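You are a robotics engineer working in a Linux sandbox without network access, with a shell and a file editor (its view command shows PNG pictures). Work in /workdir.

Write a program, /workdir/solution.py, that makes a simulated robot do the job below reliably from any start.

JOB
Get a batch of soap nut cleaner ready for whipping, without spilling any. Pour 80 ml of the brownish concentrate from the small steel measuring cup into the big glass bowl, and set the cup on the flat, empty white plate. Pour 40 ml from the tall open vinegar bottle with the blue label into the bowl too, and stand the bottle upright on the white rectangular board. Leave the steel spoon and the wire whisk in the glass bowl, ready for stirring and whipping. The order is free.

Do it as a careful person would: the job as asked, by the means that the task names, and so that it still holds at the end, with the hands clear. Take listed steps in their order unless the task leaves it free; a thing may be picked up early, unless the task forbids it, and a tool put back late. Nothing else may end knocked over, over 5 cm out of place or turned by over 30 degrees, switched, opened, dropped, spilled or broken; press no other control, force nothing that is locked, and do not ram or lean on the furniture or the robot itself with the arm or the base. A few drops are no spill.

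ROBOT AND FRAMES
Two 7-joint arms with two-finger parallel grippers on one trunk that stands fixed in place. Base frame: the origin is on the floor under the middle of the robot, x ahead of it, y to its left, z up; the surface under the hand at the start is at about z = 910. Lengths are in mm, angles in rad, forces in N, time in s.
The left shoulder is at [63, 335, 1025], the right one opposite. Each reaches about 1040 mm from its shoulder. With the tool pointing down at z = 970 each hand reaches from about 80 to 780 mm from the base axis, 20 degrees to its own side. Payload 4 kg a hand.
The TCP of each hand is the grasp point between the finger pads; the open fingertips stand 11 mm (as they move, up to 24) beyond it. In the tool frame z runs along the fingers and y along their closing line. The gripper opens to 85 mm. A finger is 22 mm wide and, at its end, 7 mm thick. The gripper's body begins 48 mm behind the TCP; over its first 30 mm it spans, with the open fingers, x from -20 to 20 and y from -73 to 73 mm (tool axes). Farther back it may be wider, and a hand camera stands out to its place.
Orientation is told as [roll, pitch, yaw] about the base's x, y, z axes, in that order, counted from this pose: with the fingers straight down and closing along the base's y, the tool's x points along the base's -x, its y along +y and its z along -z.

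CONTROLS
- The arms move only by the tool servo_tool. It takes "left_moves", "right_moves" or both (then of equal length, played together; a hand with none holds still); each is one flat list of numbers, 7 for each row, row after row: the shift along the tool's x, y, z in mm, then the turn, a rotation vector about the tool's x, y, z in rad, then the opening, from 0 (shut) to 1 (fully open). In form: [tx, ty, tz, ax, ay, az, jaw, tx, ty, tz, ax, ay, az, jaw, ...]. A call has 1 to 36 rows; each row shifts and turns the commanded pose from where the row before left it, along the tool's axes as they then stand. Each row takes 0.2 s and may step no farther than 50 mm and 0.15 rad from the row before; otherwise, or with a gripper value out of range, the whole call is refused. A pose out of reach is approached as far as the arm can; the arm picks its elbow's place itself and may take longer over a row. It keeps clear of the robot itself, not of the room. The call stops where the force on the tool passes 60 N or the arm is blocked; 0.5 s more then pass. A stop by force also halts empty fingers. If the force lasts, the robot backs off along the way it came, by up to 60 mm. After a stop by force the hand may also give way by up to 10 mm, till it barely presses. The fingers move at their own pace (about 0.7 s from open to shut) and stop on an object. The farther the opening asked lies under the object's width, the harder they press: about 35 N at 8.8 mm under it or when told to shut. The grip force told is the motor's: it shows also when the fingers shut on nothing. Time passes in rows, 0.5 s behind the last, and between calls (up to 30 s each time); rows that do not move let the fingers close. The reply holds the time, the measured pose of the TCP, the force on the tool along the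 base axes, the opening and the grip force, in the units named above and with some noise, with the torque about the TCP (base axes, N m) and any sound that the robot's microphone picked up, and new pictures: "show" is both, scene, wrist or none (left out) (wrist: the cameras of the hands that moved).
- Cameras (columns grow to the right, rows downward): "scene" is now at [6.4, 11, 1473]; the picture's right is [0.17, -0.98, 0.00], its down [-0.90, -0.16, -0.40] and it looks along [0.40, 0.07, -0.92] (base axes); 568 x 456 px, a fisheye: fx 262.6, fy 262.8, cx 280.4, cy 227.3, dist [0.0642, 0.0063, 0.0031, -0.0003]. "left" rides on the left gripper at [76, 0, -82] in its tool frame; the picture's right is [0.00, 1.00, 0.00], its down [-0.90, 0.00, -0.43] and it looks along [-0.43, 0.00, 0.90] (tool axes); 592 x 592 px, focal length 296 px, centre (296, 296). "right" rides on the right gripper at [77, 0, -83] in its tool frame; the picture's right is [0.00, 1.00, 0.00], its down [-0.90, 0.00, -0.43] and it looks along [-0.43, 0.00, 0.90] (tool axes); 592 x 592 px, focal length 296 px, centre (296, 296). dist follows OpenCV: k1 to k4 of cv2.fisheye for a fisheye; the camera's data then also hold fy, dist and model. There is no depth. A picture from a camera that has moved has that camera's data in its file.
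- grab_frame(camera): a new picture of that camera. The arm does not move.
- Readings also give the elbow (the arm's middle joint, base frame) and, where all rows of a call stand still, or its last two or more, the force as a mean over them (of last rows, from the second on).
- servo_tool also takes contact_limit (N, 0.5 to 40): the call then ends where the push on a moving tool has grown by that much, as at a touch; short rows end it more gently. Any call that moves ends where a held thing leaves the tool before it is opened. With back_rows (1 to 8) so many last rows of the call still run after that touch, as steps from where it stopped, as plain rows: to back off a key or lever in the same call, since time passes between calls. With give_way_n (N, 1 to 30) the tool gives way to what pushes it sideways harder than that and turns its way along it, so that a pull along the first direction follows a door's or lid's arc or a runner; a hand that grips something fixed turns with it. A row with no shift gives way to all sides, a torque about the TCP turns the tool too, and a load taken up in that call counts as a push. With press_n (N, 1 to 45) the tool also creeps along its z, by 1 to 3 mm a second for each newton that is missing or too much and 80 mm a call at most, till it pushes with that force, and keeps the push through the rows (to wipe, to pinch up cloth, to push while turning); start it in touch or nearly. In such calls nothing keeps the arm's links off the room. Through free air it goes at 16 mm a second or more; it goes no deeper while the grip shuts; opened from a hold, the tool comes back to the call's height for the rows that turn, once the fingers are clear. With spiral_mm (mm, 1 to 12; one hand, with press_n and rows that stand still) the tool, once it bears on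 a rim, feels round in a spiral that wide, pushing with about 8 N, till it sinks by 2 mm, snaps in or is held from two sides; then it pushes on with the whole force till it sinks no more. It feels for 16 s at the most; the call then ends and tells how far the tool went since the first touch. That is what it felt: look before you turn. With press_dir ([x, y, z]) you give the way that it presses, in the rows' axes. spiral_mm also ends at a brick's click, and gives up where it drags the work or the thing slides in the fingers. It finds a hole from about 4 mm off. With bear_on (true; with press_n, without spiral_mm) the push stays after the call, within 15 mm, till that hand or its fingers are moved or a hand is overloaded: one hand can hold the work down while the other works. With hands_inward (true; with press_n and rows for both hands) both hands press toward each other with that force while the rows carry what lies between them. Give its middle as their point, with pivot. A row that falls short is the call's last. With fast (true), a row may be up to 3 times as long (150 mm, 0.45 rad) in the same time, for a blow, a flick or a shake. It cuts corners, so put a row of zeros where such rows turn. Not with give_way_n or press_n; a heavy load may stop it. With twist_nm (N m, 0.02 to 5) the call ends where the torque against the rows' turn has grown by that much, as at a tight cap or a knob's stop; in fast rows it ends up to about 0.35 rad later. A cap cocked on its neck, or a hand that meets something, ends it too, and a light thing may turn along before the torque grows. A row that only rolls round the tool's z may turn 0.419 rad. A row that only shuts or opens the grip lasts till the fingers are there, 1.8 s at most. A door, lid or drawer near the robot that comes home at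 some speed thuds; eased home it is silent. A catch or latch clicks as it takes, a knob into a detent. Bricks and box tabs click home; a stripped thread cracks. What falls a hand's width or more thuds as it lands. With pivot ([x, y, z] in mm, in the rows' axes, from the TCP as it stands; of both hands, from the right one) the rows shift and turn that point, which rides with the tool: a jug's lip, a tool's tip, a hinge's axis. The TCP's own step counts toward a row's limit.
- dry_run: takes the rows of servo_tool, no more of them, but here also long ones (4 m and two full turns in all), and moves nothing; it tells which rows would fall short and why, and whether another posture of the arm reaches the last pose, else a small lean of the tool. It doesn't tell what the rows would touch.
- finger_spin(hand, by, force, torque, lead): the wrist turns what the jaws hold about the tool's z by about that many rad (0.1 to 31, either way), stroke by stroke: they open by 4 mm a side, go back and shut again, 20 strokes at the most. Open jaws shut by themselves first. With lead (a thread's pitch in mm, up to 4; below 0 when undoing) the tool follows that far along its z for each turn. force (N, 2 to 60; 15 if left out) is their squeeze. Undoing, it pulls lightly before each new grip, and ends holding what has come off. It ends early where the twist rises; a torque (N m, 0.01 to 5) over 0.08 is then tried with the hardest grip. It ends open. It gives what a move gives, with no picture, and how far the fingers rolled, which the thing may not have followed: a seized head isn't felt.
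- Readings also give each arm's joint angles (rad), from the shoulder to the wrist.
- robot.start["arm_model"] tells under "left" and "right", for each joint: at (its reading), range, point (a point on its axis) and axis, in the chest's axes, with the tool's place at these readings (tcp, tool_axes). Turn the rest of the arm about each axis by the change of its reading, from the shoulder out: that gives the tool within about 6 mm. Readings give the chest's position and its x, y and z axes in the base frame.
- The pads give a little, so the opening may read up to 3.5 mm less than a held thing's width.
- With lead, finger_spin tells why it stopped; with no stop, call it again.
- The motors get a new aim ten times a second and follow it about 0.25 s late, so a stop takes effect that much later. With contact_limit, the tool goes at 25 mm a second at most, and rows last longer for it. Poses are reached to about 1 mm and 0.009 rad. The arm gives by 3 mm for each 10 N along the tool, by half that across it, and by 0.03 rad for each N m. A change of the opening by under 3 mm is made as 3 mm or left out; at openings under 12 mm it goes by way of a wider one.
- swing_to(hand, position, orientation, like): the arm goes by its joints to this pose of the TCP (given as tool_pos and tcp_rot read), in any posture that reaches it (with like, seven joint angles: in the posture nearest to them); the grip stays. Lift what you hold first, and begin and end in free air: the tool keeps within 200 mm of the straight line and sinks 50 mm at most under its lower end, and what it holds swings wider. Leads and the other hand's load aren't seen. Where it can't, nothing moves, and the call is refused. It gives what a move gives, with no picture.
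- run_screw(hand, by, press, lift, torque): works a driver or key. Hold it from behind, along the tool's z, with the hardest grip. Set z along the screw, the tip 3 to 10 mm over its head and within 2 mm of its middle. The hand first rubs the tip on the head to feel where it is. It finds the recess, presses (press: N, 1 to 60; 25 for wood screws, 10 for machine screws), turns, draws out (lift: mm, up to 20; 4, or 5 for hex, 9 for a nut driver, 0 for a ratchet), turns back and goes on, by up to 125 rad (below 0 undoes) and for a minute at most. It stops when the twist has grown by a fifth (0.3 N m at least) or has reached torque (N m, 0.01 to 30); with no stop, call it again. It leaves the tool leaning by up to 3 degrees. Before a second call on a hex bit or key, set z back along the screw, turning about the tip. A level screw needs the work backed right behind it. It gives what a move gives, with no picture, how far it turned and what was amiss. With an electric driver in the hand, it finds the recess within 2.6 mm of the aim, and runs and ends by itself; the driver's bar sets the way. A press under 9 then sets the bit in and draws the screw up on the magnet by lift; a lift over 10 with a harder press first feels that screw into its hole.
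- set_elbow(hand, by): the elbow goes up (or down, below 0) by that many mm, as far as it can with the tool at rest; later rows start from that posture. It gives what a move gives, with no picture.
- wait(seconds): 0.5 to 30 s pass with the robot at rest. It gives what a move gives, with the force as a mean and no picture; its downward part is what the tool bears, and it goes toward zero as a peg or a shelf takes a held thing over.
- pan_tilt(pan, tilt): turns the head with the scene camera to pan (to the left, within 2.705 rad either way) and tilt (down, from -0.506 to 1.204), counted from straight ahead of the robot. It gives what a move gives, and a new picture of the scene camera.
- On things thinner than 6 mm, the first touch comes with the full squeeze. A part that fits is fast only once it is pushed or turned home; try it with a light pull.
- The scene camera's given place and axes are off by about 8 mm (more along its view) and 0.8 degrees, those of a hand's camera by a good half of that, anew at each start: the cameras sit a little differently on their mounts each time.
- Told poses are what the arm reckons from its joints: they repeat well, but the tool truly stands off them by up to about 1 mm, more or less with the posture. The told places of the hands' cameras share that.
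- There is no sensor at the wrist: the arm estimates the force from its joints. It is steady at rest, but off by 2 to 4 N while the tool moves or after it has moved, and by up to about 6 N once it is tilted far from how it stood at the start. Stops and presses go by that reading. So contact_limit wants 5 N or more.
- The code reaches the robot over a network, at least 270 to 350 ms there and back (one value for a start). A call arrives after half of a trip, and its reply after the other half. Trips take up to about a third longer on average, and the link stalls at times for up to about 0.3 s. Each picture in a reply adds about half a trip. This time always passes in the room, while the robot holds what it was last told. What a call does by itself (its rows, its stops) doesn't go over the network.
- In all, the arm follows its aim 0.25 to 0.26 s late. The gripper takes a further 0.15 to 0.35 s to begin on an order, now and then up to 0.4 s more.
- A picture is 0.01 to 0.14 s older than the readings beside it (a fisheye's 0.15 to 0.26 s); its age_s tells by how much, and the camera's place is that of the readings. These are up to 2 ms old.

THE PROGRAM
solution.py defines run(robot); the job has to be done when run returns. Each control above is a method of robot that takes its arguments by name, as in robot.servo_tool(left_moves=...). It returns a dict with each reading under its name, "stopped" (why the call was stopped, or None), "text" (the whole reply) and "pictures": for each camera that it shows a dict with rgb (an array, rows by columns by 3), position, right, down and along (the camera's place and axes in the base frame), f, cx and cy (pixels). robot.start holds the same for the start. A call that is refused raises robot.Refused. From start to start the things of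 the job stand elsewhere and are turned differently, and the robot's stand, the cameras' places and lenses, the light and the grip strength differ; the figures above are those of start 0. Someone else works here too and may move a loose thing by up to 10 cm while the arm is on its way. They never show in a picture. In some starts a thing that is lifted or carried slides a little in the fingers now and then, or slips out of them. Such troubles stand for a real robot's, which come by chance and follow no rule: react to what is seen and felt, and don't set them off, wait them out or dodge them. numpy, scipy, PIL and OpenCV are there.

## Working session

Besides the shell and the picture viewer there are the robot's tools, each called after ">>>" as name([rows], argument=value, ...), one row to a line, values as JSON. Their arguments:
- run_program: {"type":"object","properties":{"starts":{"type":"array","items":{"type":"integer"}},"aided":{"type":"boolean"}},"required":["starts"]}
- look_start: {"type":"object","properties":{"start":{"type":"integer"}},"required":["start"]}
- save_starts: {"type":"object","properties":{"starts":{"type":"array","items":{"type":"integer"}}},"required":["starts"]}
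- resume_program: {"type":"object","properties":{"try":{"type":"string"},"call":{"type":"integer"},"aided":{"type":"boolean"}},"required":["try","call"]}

Start 0 reads:
t: 0.0
left_tool_pos: [339.6, 161.6, 1231.3]
left_tcp_rot: [0.0, 0.0, 0.0]
left_contact_force: [0.0, 0.0, 0.0]
left_torque: [0.0, 0.0, 0.0]
left_finger_gap: 85.3
left_gripper_force: 0.1
left_joint angles: [0.489, 0.065, -0.054, 1.196, 0.003, 1.88, 2.599]
left_elbow: [86.1, 322.1, 1445.2]
right_tool_pos: [368.1, -76.4, 1231.5]
right_tcp_rot: [0.002, 0.0, 0.002]
right_contact_force: [0.0, 0.0, 0.0]
right_torque: [0.0, 0.0, 0.0]
right_finger_gap: 85.3
right_gripper_force: 0.1
right_joint angles: [0.663, 0.25, -0.035, 0.969, 0.009, 1.922, 2.449]
right_elbow: [145.1, -270.0, 1432.9]
chest position: [-0.1, -0.2, 1024.8]
chest axes: [[1.0, -0.0002, 0.0], [0.0002, 1.0, 0.0], [0.0, 0.0, 1.0]]
head pan, tilt: [0.175, 1.155]
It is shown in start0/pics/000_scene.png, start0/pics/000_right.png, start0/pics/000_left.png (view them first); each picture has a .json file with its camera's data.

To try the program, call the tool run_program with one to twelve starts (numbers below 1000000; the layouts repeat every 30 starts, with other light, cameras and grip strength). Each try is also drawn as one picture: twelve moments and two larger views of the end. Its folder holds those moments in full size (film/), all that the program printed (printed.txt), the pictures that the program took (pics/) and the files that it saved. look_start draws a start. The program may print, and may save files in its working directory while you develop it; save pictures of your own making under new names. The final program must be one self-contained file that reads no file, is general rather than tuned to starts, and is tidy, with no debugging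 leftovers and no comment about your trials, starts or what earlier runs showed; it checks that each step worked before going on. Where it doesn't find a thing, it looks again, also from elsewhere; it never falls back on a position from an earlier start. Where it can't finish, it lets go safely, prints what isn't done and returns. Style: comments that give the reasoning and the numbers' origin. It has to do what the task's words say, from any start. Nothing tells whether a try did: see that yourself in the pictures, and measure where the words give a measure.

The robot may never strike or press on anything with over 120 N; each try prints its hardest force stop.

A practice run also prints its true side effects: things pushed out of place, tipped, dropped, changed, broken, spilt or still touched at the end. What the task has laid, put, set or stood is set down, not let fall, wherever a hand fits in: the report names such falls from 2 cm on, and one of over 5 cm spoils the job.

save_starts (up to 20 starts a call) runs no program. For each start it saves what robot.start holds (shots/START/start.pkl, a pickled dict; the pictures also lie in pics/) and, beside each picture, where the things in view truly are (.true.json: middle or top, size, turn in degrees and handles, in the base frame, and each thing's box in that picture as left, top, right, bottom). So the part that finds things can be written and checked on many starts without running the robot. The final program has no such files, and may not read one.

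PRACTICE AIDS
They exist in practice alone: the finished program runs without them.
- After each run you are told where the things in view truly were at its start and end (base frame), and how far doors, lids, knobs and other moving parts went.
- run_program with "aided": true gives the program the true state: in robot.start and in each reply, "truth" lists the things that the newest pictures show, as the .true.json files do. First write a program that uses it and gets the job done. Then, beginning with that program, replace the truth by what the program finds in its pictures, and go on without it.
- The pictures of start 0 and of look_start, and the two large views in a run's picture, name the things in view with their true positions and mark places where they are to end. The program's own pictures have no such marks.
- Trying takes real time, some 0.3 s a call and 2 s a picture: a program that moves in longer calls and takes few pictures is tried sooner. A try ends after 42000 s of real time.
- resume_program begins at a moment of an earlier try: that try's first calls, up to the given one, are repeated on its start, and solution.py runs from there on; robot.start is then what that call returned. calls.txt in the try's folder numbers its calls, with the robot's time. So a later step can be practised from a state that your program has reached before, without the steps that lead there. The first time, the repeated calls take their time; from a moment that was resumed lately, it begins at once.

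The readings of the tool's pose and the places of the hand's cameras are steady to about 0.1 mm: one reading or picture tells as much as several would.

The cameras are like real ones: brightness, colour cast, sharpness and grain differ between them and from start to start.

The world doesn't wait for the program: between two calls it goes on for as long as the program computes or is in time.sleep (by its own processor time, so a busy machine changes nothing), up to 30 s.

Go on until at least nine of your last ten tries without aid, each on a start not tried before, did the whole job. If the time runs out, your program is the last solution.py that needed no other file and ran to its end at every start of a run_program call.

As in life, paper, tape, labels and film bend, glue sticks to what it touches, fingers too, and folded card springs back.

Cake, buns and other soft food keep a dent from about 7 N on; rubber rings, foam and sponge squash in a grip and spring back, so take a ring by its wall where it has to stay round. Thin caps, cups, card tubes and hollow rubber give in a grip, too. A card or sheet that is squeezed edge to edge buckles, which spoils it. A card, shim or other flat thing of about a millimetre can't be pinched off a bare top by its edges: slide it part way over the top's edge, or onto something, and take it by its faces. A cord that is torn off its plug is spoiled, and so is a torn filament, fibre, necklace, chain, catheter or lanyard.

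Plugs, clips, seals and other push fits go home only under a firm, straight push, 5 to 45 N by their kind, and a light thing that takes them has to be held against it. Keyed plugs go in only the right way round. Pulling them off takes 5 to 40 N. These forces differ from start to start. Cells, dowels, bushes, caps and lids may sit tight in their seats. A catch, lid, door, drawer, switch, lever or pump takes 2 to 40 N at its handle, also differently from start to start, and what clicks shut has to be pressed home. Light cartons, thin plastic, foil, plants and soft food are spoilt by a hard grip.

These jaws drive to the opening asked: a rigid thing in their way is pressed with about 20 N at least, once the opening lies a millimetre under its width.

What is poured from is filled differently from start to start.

```bash
cd /workdir; ls -laR . | head -50; cat start0/pics/*.json; nproc; free -g; python3 -c "import cv2,scipy,numpy;print(cv2.__version__,scipy.__version__,numpy.__version__)"; pip list 2>/dev/null
```

```text
.:
total 16
drwxr-xr-x  4 agent agent 4096 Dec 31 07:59 .
drwxr-xr-x 22 root  root  4096 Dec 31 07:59 ..
drwxr-xr-x  2 agent agent 4096 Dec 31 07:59 pics
drwxr-xr-x  3 agent agent 4096 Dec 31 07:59 start0

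./pics:
total 8
drwxr-xr-x 2 agent agent 4096 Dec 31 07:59 .
drwxr-xr-x 4 agent agent 4096 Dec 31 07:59 ..

./start0:
total 12
drwxr-xr-x 3 agent agent 4096 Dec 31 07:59 .
drwxr-xr-x 4 agent agent 4096 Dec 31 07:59 ..
drwxr-xr-x 2 agent agent 4096 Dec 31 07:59 pics

./start0/pics:
total 1452
drwxr-xr-x 2 agent agent   4096 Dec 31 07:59 .
drwxr-xr-x 3 agent agent   4096 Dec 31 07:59 ..
-rw-r--r-- 1 agent agent    194 Jan  1  1970 000_left.json
-rw-r--r-- 1 agent agent 519877 Jan  1  1970 000_left.png
-rw-r--r-- 1 agent agent    193 Jan  1  1970 000_right.json
-rw-r--r-- 1 agent agent 576554 Jan  1  1970 000_right.png
-rw-r--r-- 1 agent agent    269 Jan  1  1970 000_scene.json
-rw-r--r-- 1 agent agent 367635 Jan  1  1970 000_scene.png
{"position": [262.7, 161.2, 1313.7], "right": [-0.0014, 1.0, -0.0001], "down": [0.9026, 0.0012, 0.4305], "along": [0.4305, 0.0005, -0.9026], "f": 295.6, "cx": 296.0, "cy": 296.0, "age_s": 0.022}{"position": [291.3, -76.2, 1314.4], "right": [-0.0019, 1.0, 0.0015], "down": [0.9025, 0.0011, 0.4307], "along": [0.4307, 0.0022, -0.9025], "f": 295.6, "cx": 296.0, "cy": 296.0, "age_s": 0.051}{"position": [6.4, 11.0, 1473.0], "right": [0.1734, -0.9849, 0.0], "down": [-0.9012, -0.1586, -0.4033], "along": [0.3972, 0.0699, -0.9151], "f": 262.6, "cx": 280.4, "cy": 227.3, "fy": 262.8, "dist": [0.0642, 0.0063, 0.0031, -0.0003], "model": "fisheye", "age_s": 0.207}2
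               total        used        free      shared  buff/cache   available
Mem:               3           0           3           0           0           3
Swap:              0           0           0
4.12.0 1.16.1 2.3.5
```

View /workdir/start0/pics/000_scene.png

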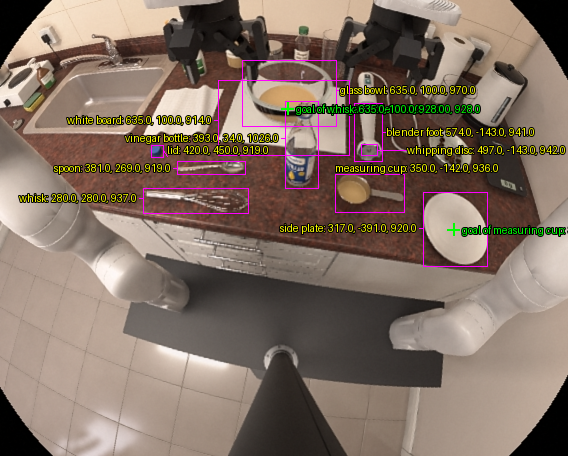

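View /workdir/start0/pics/000_right.png

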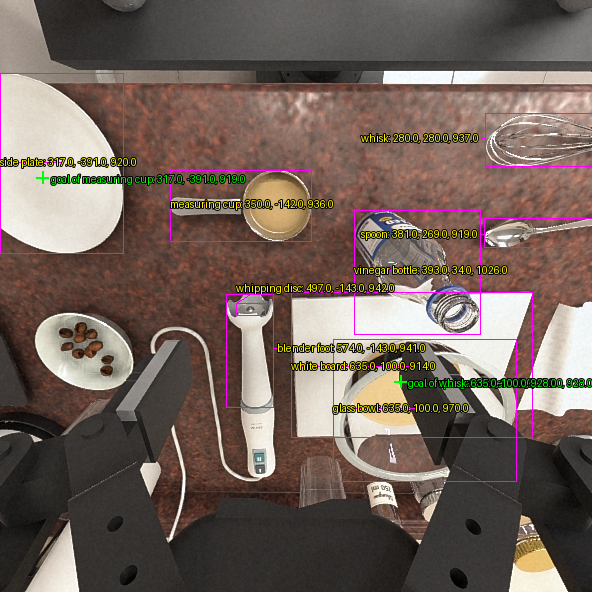

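View /workdir/start0/pics/000_left.png

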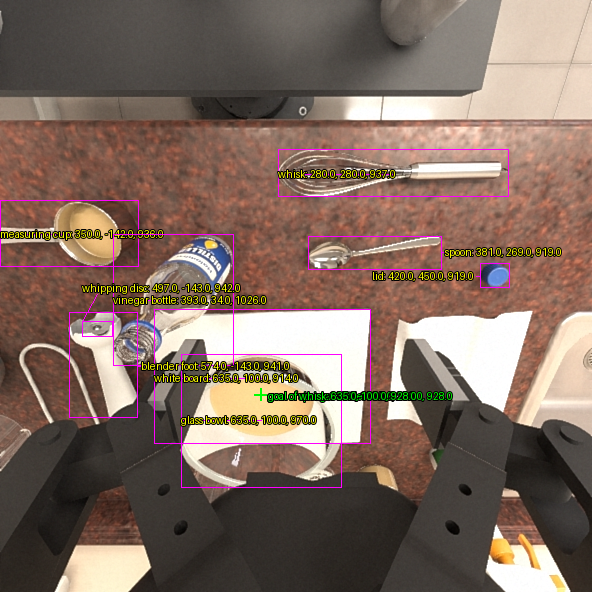

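>>> save_starts(starts=[0,1,2,3,4,5,6,7,8,9,10,11,12,13,14,15,16,17,18,19])

```text
shots/0: start.pkl, pics/000_scene.true.json, pics/000_right.true.json, pics/000_left.true.json
shots/1: start.pkl, pics/000_scene.true.json, pics/000_right.true.json, pics/000_left.true.json
shots/2: start.pkl, pics/000_scene.true.json, pics/000_right.true.json, pics/000_left.true.json
shots/3: start.pkl, pics/000_scene.true.json, pics/000_right.true.json, pics/000_left.true.json
shots/4: start.pkl, pics/000_scene.true.json, pics/000_right.true.json, pics/000_left.true.json
shots/5: start.pkl, pics/000_scene.true.json, pics/000_right.true.json, pics/000_left.true.json
shots/6: start.pkl, pics/000_scene.true.json, pics/000_right.true.json, pics/000_left.true.json
shots/7: start.pkl, pics/000_scene.true.json, pics/000_right.true.json, pics/000_left.true.json
shots/8: start.pkl, pics/000_scene.true.json, pics/000_right.true.json, pics/000_left.true.json
shots/9: start.pkl, pics/000_scene.true.json, pics/000_right.true.json, pics/000_left.true.json
shots/10: start.pkl, pics/000_scene.true.json, pics/000_right.true.json, pics/000_left.true.json
shots/11: start.pkl, pics/000_scene.true.json, pics/000_right.true.json, pics/000_left.true.json
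shots/12: start.pkl, pics/000_scene.true.json, pics/000_right.true.json, pics/000_left.true.json
shots/13: start.pkl, pics/000_scene.true.json, pics/000_right.true.json, pics/000_left.true.json
shots/14: start.pkl, pics/000_scene.true.json, pics/000_right.true.json, pics/000_left.true.json
shots/15: start.pkl, pics/000_scene.true.json, pics/000_right.true.json, pics/000_left.true.json
shots/16: start.pkl, pics/000_scene.true.json, pics/000_right.true.json, pics/000_left.true.json
shots/17: start.pkl, pics/000_scene.true.json, pics/000_right.true.json, pics/000_left.true.json
shots/18: start.pkl, pics/000_scene.true.json, pics/000_right.true.json, pics/000_left.true.json
shots/19: start.pkl, pics/000_scene.true.json, pics/000_right.true.json, pics/000_left.true.json
```

>>> look_start(start=1)

```text
t: 0.0
left_tool_pos: [337.9, 166.0, 1231.2]
left_tcp_rot: [0.0, 0.0, 0.0]
left_contact_force: [0.0, 0.0, 0.0]
left_torque: [0.0, 0.0, 0.0]
left_finger_gap: 85.3
left_gripper_force: 0.1
left_joint angles: [0.557, 0.054, 0.031, 1.208, -0.002, 1.88, 2.615]
left_elbow: [82.3, 323.2, 1445.1]
right_tool_pos: [362.0, -101.4, 1231.3]
right_tcp_rot: [0.002, 0.0, 0.0]
right_contact_force: [0.0, 0.0, 0.0]
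right_torque: [0.0, 0.0, 0.0]
right_finger_gap: 85.3
right_gripper_force: 0.1
right_joint angles: [0.613, 0.195, -0.044, 1.04, 0.009, 1.904, 2.489]
right_elbow: [129.8, -287.0, 1438.0]
chest position: [0.0, -0.1, 1024.9]
chest axes: [[1.0, -0.0002, 0.0], [0.0002, 1.0, 0.0], [0.0, 0.0, 1.0]]
head pan, tilt: [-0.15, 1.175]
pictures: runs/002_start1/pics/000_scene.png, runs/002_start1/pics/000_right.png, runs/002_start1/pics/000_left.png
```

```bash
cd /workdir; ls shots/0/pics; cat shots/0/pics/000_scene.true.json; echo; python3 -c "
import pickle
d=pickle.load(open('shots/0/start.pkl','rb'))
for k,v in d.items():
    if k=='pictures':
        for c,p in v.items(): print(c,{a:(b if a!='rgb' else b.shape) for a,b in p.items()})
    else: print(k,v)
"
```

```text
000_left.json
000_left.png
000_left.true.json
000_right.json
000_right.png
000_right.true.json
000_scene.json
000_scene.png
000_scene.true.json
{"time_s": 0.0, "things": [{"name": "measuring cup", "centre": [350.0, -142.0, 936.0], "size": [165.0, 78.0, 52.0], "yaw": -90.0, "tilt": 0, "foot_top_z": [910.0, 962.0], "handles": [[350.0, -191.0, 960.0]], "box": [335, 174, 404, 212]}, {"name": "glass bowl", "centre": [635.0, 100.0, 970.0], "size": [248.0, 248.0, 105.0], "yaw": -90.0, "tilt": 0, "foot_top_z": [918.0, 1023.0], "box": [242, 60, 336, 126]}, {"name": "side plate", "centre": [317.0, -391.0, 920.0], "size": [200.0, 197.0, 20.0], "yaw": -108.0, "tilt": 0, "foot_top_z": [910.0, 930.0], "box": [423, 192, 487, 266]}, {"name": "vinegar bottle", "centre": [393.0, 34.0, 1026.0], "size": [66.0, 66.0, 233.0], "yaw": -117.0, "tilt": 0, "foot_top_z": [910.0, 1143.0], "box": [285, 101, 318, 188]}, {"name": "white board", "centre": [635.0, 100.0, 914.0], "size": [360.0, 300.0, 8.0], "yaw": -88.0, "tilt": 0, "foot_top_z": [910.0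, 918.0], "box": [218, 80, 349, 155]}, {"name": "spoon", "centre": [381.0, 269.0, 919.0], "size": [189.0, 39.0, 18.0], "yaw": -83.0, "tilt": 0, "foot_top_z": [910.0, 928.0], "handles": [[378.0, 295.0, 918.0]], "box": [177, 161, 245, 174]}, {"name": "whisk", "centre": [280.0, 280.0, 937.0], "size": [289.0, 56.0, 53.0], "yaw": -90.0, "tilt": 0, "foot_top_z": [910.0, 963.0], "handles": [[278.0, 360.0, 924.0]], "box": [143, 188, 248, 213]}, {"name": "whipping disc", "centre": [497.0, -143.0, 942.0], "moves": "turns", "axis": [1.0, 0.0, -0.02], "pivot": [486.0, -143.0, 942.0], "now": -0.0, "shut_open": [0.0, 360.0], "box": [361, 144, 377, 155]}, {"name": "blender foot", "centre": [574.0, -143.0, 941.0], "size": [65.0, 65.0, 178.0], "yaw": -90.0, "tilt": 91, "foot_top_z": [905.0, 977.0], "box": [354, 103, 382, 161]}, {"name": "lid", "centre": [420.0, 450.0, 919.0], "size": [32.0, 32.0, 18.0], "yaw": -90.0, "tilt": 0, "foot_top_z": [910.0, 928.0], "box": [151, 145, 163, 157]}]}
stopped None
text t: 0.0
left_tool_pos: [339.6, 161.6, 1231.3]
left_tcp_rot: [0.0, 0.0, 0.0]
left_contact_force: [0.0, 0.0, 0.0]
left_torque: [0.0, 0.0, 0.0]
left_finger_gap: 85.3
left_gripper_force: 0.1
left_joint angles: [0.489, 0.065, -0.054, 1.196, 0.003, 1.88, 2.599]
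left_elbow: [86.1, 322.1, 1445.2]
right_tool_pos: [368.1, -76.4, 1231.5]
right_tcp_rot: [0.002, 0.0, 0.002]
right_contact_force: [0.0, 0.0, 0.0]
right_torque: [0.0, 0.0, 0.0]
right_finger_gap: 85.3
right_gripper_force: 0.1
right_joint angles: [0.663, 0.25, -0.035, 0.969, 0.009, 1.922, 2.449]
right_elbow: [145.1, -270.0, 1432.9]
chest position: [-0.1, -0.2, 1024.8]
chest axes: [[1.0, -0.0002, 0.0], [0.0002, 1.0, 0.0], [0.0, 0.0, 1.0]]
head pan, tilt: [0.175, 1.155]
t 0.0
left_tool_pos [339.6, 161.6, 1231.3]
left_tcp_rot [0.0, 0.0, 0.0]
left_contact_force [0.0, 0.0, 0.0]
left_torque [0.0, 0.0, 0.0]
left_finger_gap 85.3
left_gripper_force 0.1
left_joint angles [0.489, 0.065, -0.054, 1.196, 0.003, 1.88, 2.599]
left_elbow [86.1, 322.1, 1445.2]
right_tool_pos [368.1, -76.4, 1231.5]
right_tcp_rot [0.002, 0.0, 0.002]
right_contact_force [0.0, 0.0, 0.0]
right_torque [0.0, 0.0, 0.0]
right_finger_gap 85.3
right_gripper_force 0.1
right_joint angles [0.663, 0.25, -0.035, 0.969, 0.009, 1.922, 2.449]
right_elbow [145.1, -270.0, 1432.9]
chest position [-0.1, -0.2, 1024.8]
chest axes [[1.0, -0.0002, 0.0], [0.0002, 1.0, 0.0], [0.0, 0.0, 1.0]]
head pan, tilt [0.175, 1.155]
scene {'position': array([   6.4,   11. , 1473. ]), 'right': array([ 0.1734, -0.9849,  0.    ]), 'down': array([-0.9012, -0.1586, -0.4033]), 'along': array([ 0.3972,  0.0699, -0.9151]), 'f': 262.6, 'cx': 280.4, 'cy': 227.3, 'fy': 262.8, 'dist': array([ 0.0642,  0.0063,  0.0031, -0.0003]), 'model': 'fisheye', 'age_s': 0.207, 'rgb': (456, 568, 3)}
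right {'position': array([ 291.3,  -76.2, 1314.4]), 'right': array([-0.0019,  1.    ,  0.0015]), 'down': array([0.9025, 0.0011, 0.4307]), 'along': array([ 0.4307,  0.0022, -0.9025]), 'f': 295.6, 'cx': 296.0, 'cy': 296.0, 'age_s': 0.051, 'rgb': (592, 592, 3)}
left {'position': array([ 262.7,  161.2, 1313.7]), 'right': array([-1.4e-03,  1.0e+00, -1.0e-04]), 'down': array([0.9026, 0.0012, 0.4305]), 'along': array([ 4.305e-01,  5.000e-04, -9.026e-01]), 'f': 295.6, 'cx': 296.0, 'cy': 296.0, 'age_s': 0.022, 'rgb': (592, 592, 3)}
arm_model {'left': {'at': [0.48852, 0.0651, -0.05428, 1.19573, 0.00349, 1.88007, 2.59914], 'range': [[-3.05433, 3.05433], [-2.19911, 2.19911], [-3.05433, 3.05433], [0.03491, 2.53073], [-3.05433, 3.05433], [-2.04204, 2.04204], [-3.05433, 3.05433]], 'point': [[60.0, 330.0, -128.4], [62.5, 334.7, 0.0], [77.6, 334.0, 209.9], [86.4, 322.1, 419.9], [253.1, 214.3, 483.5], [339.5, 162.1, 515.9], [339.5, 161.9, 348.4]], 'axis': [[0.0, 0.0, -1.0], [0.4694, 0.883, 0.0], [0.0574, -0.0305, 0.9979], [0.5165, 0.8563, -0.0035], [0.816, -0.491, 0.3052], [0.5156, 0.8568, -0.0002], [0.0007, -0.0007, -1.0]], 'slides': [False, False, False, False, False, False, False], 'tcp': [339.6, 161.8, 206.4], 'tool_axes': [[-1.0, -0.0008, -0.0007], [-0.0008, 1.0, -0.0007], [0.0007, -0.0007, -1.0]]}, 'right': {'at': [0.6627, 0.25028, -0.03526, 0.96866, 0.00908, 1.92161, 2.44922], 'range': [[-3.05433, 3.05433], [-2.19911, 2.19911], [-3.05433, 3.05433], [0.03491, 2.53073], [-3.05433, 3.05433], [-2.04204, 2.04204], [-3.05433, 3.05433]], 'point': [[60.0, -330.0, -128.4], [63.3, -334.2, 0.0], [108.3, -307.2, 203.8], [145.3, -270.3, 407.7], [291.7, -140.3, 479.6], [368.0, -76.6, 516.2], [368.0, -76.3, 348.7]], 'axis': [[0.0, 0.0, 1.0], [-0.6152, 0.7884, 0.0], [-0.1952, -0.1524, -0.9688], [-0.6417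, 0.7669, 0.0087], [-0.7218, -0.6001, -0.3448], [-0.6393, 0.769, 0.0002], [-0.0008, -0.0009, 1.0]], 'slides': [False, False, False, False, False, False, False], 'tcp': [368.1, -76.2, 206.7], 'tool_axes': [[-1.0, -0.0012, -0.0008], [-0.0012, 1.0, 0.0009], [0.0008, 0.0009, -1.0]]}}
```

View /workdir/runs/002_start1/pics/000_scene.png

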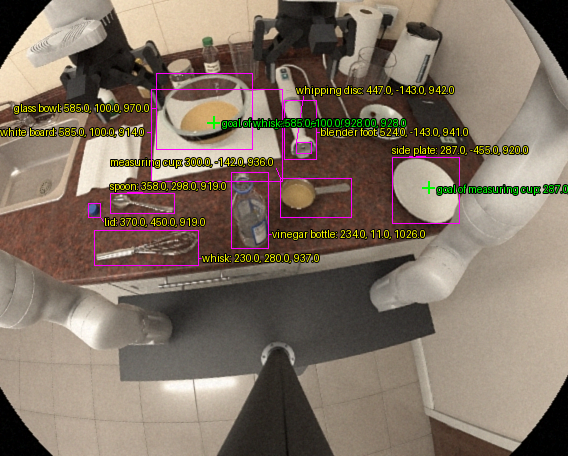

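>>> save_starts(starts=[20,21,22,23,24,25,26,27,28,29,30,31,32,33,34,35,36,37,38,39])

```text
shots/20: start.pkl, pics/000_scene.true.json, pics/000_right.true.json, pics/000_left.true.json
shots/21: start.pkl, pics/000_scene.true.json, pics/000_right.true.json, pics/000_left.true.json
shots/22: start.pkl, pics/000_scene.true.json, pics/000_right.true.json, pics/000_left.true.json
shots/23: start.pkl, pics/000_scene.true.json, pics/000_right.true.json, pics/000_left.true.json
shots/24: start.pkl, pics/000_scene.true.json, pics/000_right.true.json, pics/000_left.true.json
shots/25: start.pkl, pics/000_scene.true.json, pics/000_right.true.json, pics/000_left.true.json
shots/26: start.pkl, pics/000_scene.true.json, pics/000_right.true.json, pics/000_left.true.json
shots/27: start.pkl, pics/000_scene.true.json, pics/000_right.true.json, pics/000_left.true.json
shots/28: start.pkl, pics/000_scene.true.json, pics/000_right.true.json, pics/000_left.true.json
shots/29: start.pkl, pics/000_scene.true.json, pics/000_right.true.json, pics/000_left.true.json
shots/30: start.pkl, pics/000_scene.true.json, pics/000_right.true.json, pics/000_left.true.json
shots/31: start.pkl, pics/000_scene.true.json, pics/000_right.true.json, pics/000_left.true.json
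shots/32: start.pkl, pics/000_scene.true.json, pics/000_right.true.json, pics/000_left.true.json
shots/33: start.pkl, pics/000_scene.true.json, pics/000_right.true.json, pics/000_left.true.json
shots/34: start.pkl, pics/000_scene.true.json, pics/000_right.true.json, pics/000_left.true.json
shots/35: start.pkl, pics/000_scene.true.json, pics/000_right.true.json, pics/000_left.true.json
shots/36: start.pkl, pics/000_scene.true.json, pics/000_right.true.json, pics/000_left.true.json
shots/37: start.pkl, pics/000_scene.true.json, pics/000_right.true.json, pics/000_left.true.json
shots/38: start.pkl, pics/000_scene.true.json, pics/000_right.true.json, pics/000_left.true.json
shots/39: start.pkl, pics/000_scene.true.json, pics/000_right.true.json, pics/000_left.true.json
```

```bash
cd /workdir; mkdir -p dev; cat > dev/tab.py <<'E'
import json,glob,pickle,os
def truth(s):
    T={}
    for c in ['scene','left','right']:
        for t in json.load(open(f'/workdir/shots/{s}/pics/000_{c}.true.json'))['things']: T[t['name']]=t
    return T
if __name__=='__main__':
  S=sorted(int(x) for x in os.listdir('shots'))
  names=set()
  for s in S: names|=set(truth(s))
  print(names)
  for n in sorted(names):
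    print(n)
    for s in S:
        t=truth(s).get(n)
        if t and n not in('whipping disc',): print('  ',s,t['centre'],t.get('size'),t.get('yaw'),t.get('tilt'),t.get('foot_top_z'),t.get('handles',''))
E
python3 - <<'E'
import sys; sys.path.insert(0,'dev')
from tab import *
S=sorted(int(x) for x in os.listdir('shots'))
names=set()
for s in S: names|=set(truth(s))
print(names)
for s in S:
    T=truth(s); d=pickle.load(open(f'shots/{s}/start.pkl','rb'))
    o=f'{s:2d} '
    for n in ['measuring cup','glass bowl','white board','side plate','vinegar bottle','spoon','whisk','blender foot','lid']:
        t=T.get(n)
        o+= n.split()[-1][:3]+(' %4d %4d %4d|'%(t['centre'][0],t['centre'][1],t['yaw']) if t else ' -')
    print(o, T['white board']['foot_top_z'][0])
for n in names:
    print(n,set(tuple(truth(s)[n].get('size',[])) for s in S if n in truth(s)))
E
```

```text
{'white board', 'vinegar bottle', 'soap nut', 'spoon', 'whisk', 'blender foot', 'glass bowl', 'whipping disc', 'side plate', 'paper towel', 'lid', 'stick blender', 'measuring cup'}
 0 cup  350 -142  -90|bow  635  100  -90|boa  635  100  -88|pla  317 -391 -108|bot  393   34 -117|spo  381  269  -83|whi  280  280  -90|foo  574 -143  -90|lid  420  450  -90| 910.0
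 1 cup  300 -142  -90|bow  585  100  -90|boa  585  100  -88|pla  287 -455   85|bot  234   11   26|spo  358  298   73|whi  230  280  -90|foo  524 -143  -90|lid  370  450  -90| 910.0
 2 cup  400  -92  -90|bow  685  150  -90|boa  685  150  -88|pla  364 -453 -105|bot  394  289 -109|spo  484  343   82|whi  337  493  -85|foo  624  -93  -90|lid  470  500  -90| 910.0
 3 cup  350 -142  -90|bow  635  100  -90|boa  635  100  -88|pla  350 -280  -90|bot  288  207  117|spo  426  225  -89|whi  300  434  113|foo  574 -143  -90|lid  420  450  -90| 910.0
 4 cup  350 -192  -90|bow  635   50  -90|boa  635   50  -88|pla  370 -446 -168|bot  381  -38  -59|spo  363  166  -94|whi  264  196   86|foo  574 -193  -90|lid  420  400  -90| 910.0
 5 cup  300 -142  -90|bow  585  100  -90|boa  585  100  -88|pla  300 -280  -90|bot  382  108 -102|spo  370  284 -110|whi  230  280  -90|foo  524 -143  -90|lid  370  450  -90| 910.0
 6 cup  400 -142  -90|bow  685  100  -90|boa  685  100  -88|pla  400 -280  -90|bot  359   72  -58|spo  391  374   89|whi  330  280  -90|foo  624 -143  -90|lid  470  450  -90| 910.0
 7 cup  350 -192  -90|bow  635   50  -90|boa  635   50  -88|pla  353 -438  -21|bot  381   33   91|spo  403  190  -66|whi  280  230  -90|foo  574 -193  -90|lid  420  400  -90| 910.0
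 8 cup  350 -192  -90|bow  635   50  -90|boa  635   50  -88|pla  372 -445 -104|bot  408  137  140|spo  383  240    0|whi  280  230  -90|foo  574 -193  -90|lid  420  400  -90| 910.0
 9 cup  350 -142  -90|bow  635  100  -90|boa  635  100  -88|pla  296 -468 -176|bot  389  170  -15|spo  383  290    0|whi  280  280  -90|foo  574 -143  -90|lid  420  450  -90| 910.0
10 cup  400  -92  -90|bow  685  150  -90|boa  685  150  -88|pla  400 -335   94|bot  336  128  -98|spo  492  258   93|whi  330  330  -90|foo  624  -93  -90|lid - 910.0
11 cup  400 -142  -90|bow  685  100  -90|boa  685  100  -88|pla  369 -416  -29|bot  327  218   83|spo  465  206   63|whi  387  378 -180|foo  624 -143  -90|lid - 910.0
12 cup  350 -192  -90|bow  635   50  -90|boa  635   50  -88|pla  327 -443   91|bot  424  113  -54|spo  383  240    0|whi  280  230  -90|foo  574 -193  -90|lid  420  400  -90| 910.0
13 cup  400 -142  -90|bow  685  100  -90|boa  685  100  -88|pla  365 -478 -169|bot  365   36  154|spo  417  219  -97|whi  330  280  -90|foo  624 -143  -90|lid - 910.0
14 cup  300  -92  -90|bow  585  150  -90|boa  585  150  -88|pla  340 -364  179|bot  370  158  125|spo  333  340    0|whi  230  330  -90|foo  524  -93  -90|lid  370  500  -90| 910.0
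15 cup  300 -142  -90|bow  585  100  -90|boa  585  100  -88|pla  312 -341   88|bot  264   85  -84|spo  395  247  -91|whi  264  327   93|foo  524 -143  -90|lid  370  450  -90| 910.0
16 cup  300 -142  -90|bow  585  100  -90|boa  585  100  -88|pla  283 -395   88|bot  219  119  122|spo  354  246  117|whi  219  504  -83|foo  524 -143  -90|lid  370  450  -90| 910.0
17 cup  300 -142  -90|bow  585  100  -90|boa  585  100  -88|pla  283 -356  170|bot  322  127  -79|spo  333  290    0|whi  230  280  -90|foo  524 -143  -90|lid  370  450  -90| 910.0
18 cup  350 -142  -90|bow  635  100  -90|boa  635  100  -88|pla  337 -464    5|bot  289   15  130|spo  424  212  -94|whi  281  378  -83|foo  574 -143  -90|lid  420  450  -90| 910.0
19 cup  300  -92  -90|bow  585  150  -90|boa  585  150  -88|pla  261 -343   94|bot  203  -23   20|spo  305  324   90|whi  230  330  -90|foo  524  -93  -90|lid  370  500  -90| 910.0
20 cup  300 -192  -90|bow  585   50  -90|boa  585   50  -88|pla  265 -430   23|bot  390   31   90|spo  353  247   57|whi  221  181  -81|foo  524 -193  -90|lid  370  400  -90| 910.0
21 cup  300 -192  -90|bow  585   50  -90|boa  585   50  -88|pla  269 -550  -79|bot  363   17  -79|spo  350  184   66|whi  230  230  -90|foo  524 -193  -90|lid  370  400  -90| 910.0
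22 cup  400 -142  -90|bow  685  100  -90|boa  685  100  -88|pla  353 -399    0|bot  418  113  146|spo  461  272  -71|whi  330  280  -90|foo  624 -143  -90|lid  470  450  -90| 910.0
23 cup  350 -142  -90|bow  635  100  -90|boa  635  100  -88|pla  319 -437  128|bot  415  112  -12|spo  413  266 -117|whi  280  280  -90|foo  574 -143  -90|lid  420  450  -90| 910.0
24 cup  400 -142  -90|bow  685  100  -90|boa  685  100  -88|pla  372 -477   58|bot  434   72  -71|spo  474  275   93|whi  330  280  -90|foo  624 -143  -90|lid  470  450  -90| 910.0
25 cup  350 -142  -90|bow  635  100  -90|boa  635  100  -88|pla  355 -375 -100|bot  285   12   38|spo  380  313  -84|whi  277  225 -102|foo  574 -143  -90|lid  420  450  -90| 910.0
26 cup  350  -92  -90|bow  635  150  -90|boa  635  150  -88|pla  325 -333   53|bot  421  219  127|spo  383  340    0|whi  280  330  -90|foo  574  -93  -90|lid - 910.0
27 cup  400 -142  -90|bow  685  100  -90|boa  685  100  -88|pla  347 -425   -3|bot  467  213 -163|spo  433  290    0|whi  330  280  -90|foo  624 -143  -90|lid  470  450  -90| 910.0
28 cup  400  -92  -90|bow  685  150  -90|boa  685  150  -88|pla  406 -412   91|bot  453  263   27|spo  433  340    0|whi  330  330  -90|foo  624  -93  -90|lid  470  500  -90| 910.0
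29 cup  300 -192  -90|bow  585   50  -90|boa  585   50  -88|pla  309 -442   75|bot  378   61  130|spo  333  240    0|whi  230  230  -90|foo  524 -193  -90|lid  370  400  -90| 910.0
30 cup  350 -142  -90|bow  635  100  -90|boa  635  100  -88|pla  317 -391 -108|bot  393   34 -117|spo  381  269  -83|whi  280  280  -90|foo  574 -143  -90|lid  420  450  -90| 910.0
31 cup  300 -142  -90|bow  585  100  -90|boa  585  100  -88|pla  287 -455   85|bot  234   11   26|spo  358  298   73|whi  230  280  -90|foo  524 -143  -90|lid  370  450  -90| 910.0
32 cup  400  -92  -90|bow  685  150  -90|boa  685  150  -88|pla  364 -453 -105|bot  394  289 -109|spo  484  343   82|whi  337  493  -85|foo  624  -93  -90|lid  470  500  -90| 910.0
33 cup  350 -142  -90|bow  635  100  -90|boa  635  100  -88|pla  350 -280  -90|bot  288  207  117|spo  426  225  -89|whi  300  434  113|foo  574 -143  -90|lid  420  450  -90| 910.0
34 cup  350 -192  -90|bow  635   50  -90|boa  635   50  -88|pla  370 -446 -168|bot  381  -38  -59|spo  363  166  -94|whi  264  196   86|foo  574 -193  -90|lid  420  400  -90| 910.0
35 cup  300 -142  -90|bow  585  100  -90|boa  585  100  -88|pla  300 -280  -90|bot  382  108 -102|spo  370  284 -110|whi  230  280  -90|foo  524 -143  -90|lid  370  450  -90| 910.0
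36 cup  400 -142  -90|bow  685  100  -90|boa  685  100  -88|pla  400 -280  -90|bot  359   72  -58|spo  391  374   89|whi  330  280  -90|foo  624 -143  -90|lid  470  450  -90| 910.0
37 cup  350 -192  -90|bow  635   50  -90|boa  635   50  -88|pla  353 -438  -21|bot  381   33   91|spo  403  190  -66|whi  280  230  -90|foo  574 -193  -90|lid  420  400  -90| 910.0
38 cup  350 -192  -90|bow  635   50  -90|boa  635   50  -88|pla  372 -445 -104|bot  408  137  140|spo  383  240    0|whi  280  230  -90|foo  574 -193  -90|lid  420  400  -90| 910.0
39 cup  350 -142  -90|bow  635  100  -90|boa  635  100  -88|pla  296 -468 -176|bot  389  170  -15|spo  383  290    0|whi  280  280  -90|foo  574 -143  -90|lid  420  450  -90| 910.0
white board {(360.0, 300.0, 8.0)}
vinegar bottle {(66.0, 66.0, 233.0)}
soap nut {(19.0, 18.0, 15.0), (21.0, 17.0, 15.0)}
spoon {(189.0, 39.0, 18.0)}
whisk {(289.0, 56.0, 53.0)}
blender foot {(65.0, 65.0, 178.0)}
glass bowl {(248.0, 248.0, 105.0)}
whipping disc {()}
side plate {(200.0, 197.0, 20.0)}
paper towel {()}
lid {(32.0, 32.0, 18.0)}
stick blender {(57.0, 57.0, 205.0)}
measuring cup {(165.0, 78.0, 52.0)}
```

```bash
cd /workdir; cat > dev/mont.py <<'E'
import cv2,numpy as np,sys
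def mont(ims,cols,out,size=None):
    ims=[cv2.imread(i) if isinstance(i,str) else i for i in ims]
    if size: ims=[cv2.resize(i,size,interpolation=cv2.INTER_AREA if size[0]<i.shape[1] else cv2.INTER_CUBIC) for i in ims]
    h=max(i.shape[0] for i in ims); w=max(i.shape[1] for i in ims)
    rows=(len(ims)+cols-1)//cols
    M=np.zeros((rows*h,cols*w,3),np.uint8)
    for k,i in enumerate(ims):
        if i.ndim==2: i=cv2.cvtColor(i,cv2.COLOR_GRAY2BGR)
        M[k//cols*h:k//cols*h+i.shape[0],k%cols*w:k%cols*w+i.shape[1]]=i
    cv2.imwrite(out,M)
if __name__=='__main__':
    mont(sys.argv[3:],int(sys.argv[2]),sys.argv[1])
E
mkdir -p v; python3 dev/mont.py v/a.png 3 shots/{2,3,8,11,16,19,21,27,28}/pics/000_scene.png;  python3 dev/mont.py v/b.png 3 shots/{0,3,8}/pics/000_left.png shots/{0,3,8}/pics/000_right.png; python3 - <<'E'
import pickle
for s in range(0,40,3):
    d=pickle.load(open(f'/workdir/shots/{s}/start.pkl','rb'))
    p=d['pictures']
    print(s,d['left_tool_pos'],d['right_tool_pos'],d['left_tcp_rot'],d['head pan, tilt'],p['scene']['position'],p['scene']['f'],p['scene']['rgb'].shape,p['left']['f'],p['left']['rgb'].shape,p['left']['position']-d['left_tool_pos'],p['left']['along'],p['right']['f'])
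E
```

```text
0 [339.6, 161.6, 1231.3] [368.1, -76.4, 1231.5] [0.0, 0.0, 0.0] [0.175, 1.155] [   6.4   11.  1473. ] 262.6 (456, 568, 3) 295.6 (592, 592, 3) [-76.9  -0.4  82.4] [ 4.305e-01  5.000e-04 -9.026e-01] 295.6
3 [329.1, 181.4, 1264.2] [374.3, -45.0, 1230.7] [0.0, 0.0, 0.0] [0.255, 1.161] [   4.9   15.9 1472.6] 262.6 (456, 568, 3) 295.6 (592, 592, 3) [-77.    0.8  83.4] [ 4.296e-01  8.000e-04 -9.030e-01] 295.6
6 [333.1, 175.1, 1231.1] [368.7, -75.1, 1231.3] [0.0, 0.0, 0.0] [-0.244, 0.833] [  27.6  -20.9 1497.3] 262.6 (456, 568, 3) 295.6 (592, 592, 3) [-77.1   0.5  83.1] [ 4.309e-01 -4.000e-04 -9.025e-01] 295.6
9 [330.9, 179.3, 1230.9] [356.4, -120.3, 1231.0] [0.0, 0.0, 0.0] [-0.129, 0.826] [  29.8  -11.1 1497.9] 262.6 (456, 568, 3) 295.6 (592, 592, 3) [-77.2  -0.3  83.3] [ 4.300e-01  9.000e-04 -9.028e-01] 295.6
12 [341.1, 159.0, 1230.8] [364.3, -96.5, 1230.9] [-0.002, 0.0, 0.0] [0.056, 1.121] [  10.1    3.7 1475.2] 262.6 (456, 568, 3) 295.6 (592, 592, 3) [-77.    0.6  83.5] [ 4.295e-01 -8.000e-04 -9.031e-01] 295.6
15 [325.2, 189.3, 1231.1] [369.2, -72.2, 1231.0] [0.0, 0.0, 0.0] [0.208, 0.757] [  32.3   18.6 1504. ] 262.6 (456, 568, 3) 295.6 (592, 592, 3) [-77.2   0.1  83.3] [ 4.308e-01 -4.000e-04 -9.024e-01] 295.6
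18 [313.3, 207.0, 1252.9] [354.1, -126.7, 1230.4] [0.0, 0.0, -0.005] [-0.066, 0.761] [  33.8   -5.9 1503.6] 262.6 (456, 568, 3) 295.6 (592, 592, 3) [-76.9   1.2  83.5] [ 0.4326 -0.0026 -0.9016] 295.6
21 [344.0, 152.1, 1263.0] [344.8, -150.7, 1231.2] [0.0, 0.0, 0.0] [-0.068, 0.859] [  28.5   -5.6 1495.1] 262.6 (456, 568, 3) 295.6 (592, 592, 3) [-76.6   0.6  83.1] [ 4.295e-01 -3.000e-04 -9.031e-01] 295.6
24 [319.4, 199.1, 1231.0] [359.1, -110.2, 1230.9] [0.002, 0.0, 0.002] [-0.024, 0.941] [  23.3   -1.9 1488.4] 262.6 (456, 568, 3) 295.6 (592, 592, 3) [-77.1  -0.7  83.2] [ 0.4306  0.0029 -0.9026] 295.6
27 [311.8, 210.7, 1231.2] [357.0, -118.2, 1230.7] [0.0, 0.0, 0.0] [0.014, 0.791] [3.240e+01 1.200e+00 1.501e+03] 262.6 (456, 568, 3) 295.6 (592, 592, 3) [-76.8   0.5  83.1] [ 0.4307 -0.0021 -0.9024] 295.6
30 [309.4, 213.3, 1251.7] [363.9, -95.5, 1231.2] [-0.002, 0.0, -0.001] [-0.038, 0.714] [  36.3   -3.6 1507.9] 262.6 (456, 568, 3) 295.6 (592, 592, 3) [-76.5   0.9  83.6] [ 0.431  -0.0028 -0.9024] 295.6
33 [312.0, 209.9, 1231.1] [371.0, -62.4, 1230.8] [-0.002, 0.0, 0.0] [0.058, 0.916] [  24.9    4.7 1490.3] 262.6 (456, 568, 3) 295.6 (592, 592, 3) [-76.7   0.6  83.3] [ 0.4307 -0.0029 -0.9025] 295.6
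36 [315.1, 205.9, 1230.9] [365.3, -90.0, 1231.1] [0.0, 0.0, 0.0] [0.134, 0.665] [  37.6   12.7 1512.5] 262.6 (456, 568, 3) 295.6 (592, 592, 3) [-77.4  -0.1  83.5] [ 4.304e-01 -6.000e-04 -9.026e-01] 295.6
39 [323.9, 191.0, 1230.9] [357.4, -117.7, 1231.1] [0.0, 0.0, 0.0] [-0.213, 0.827] [  28.4  -18.3 1497.7] 262.6 (456, 568, 3) 295.6 (592, 592, 3) [-76.5  -0.3  83.7] [ 4.295e-01  9.000e-04 -9.031e-01] 295.6
```

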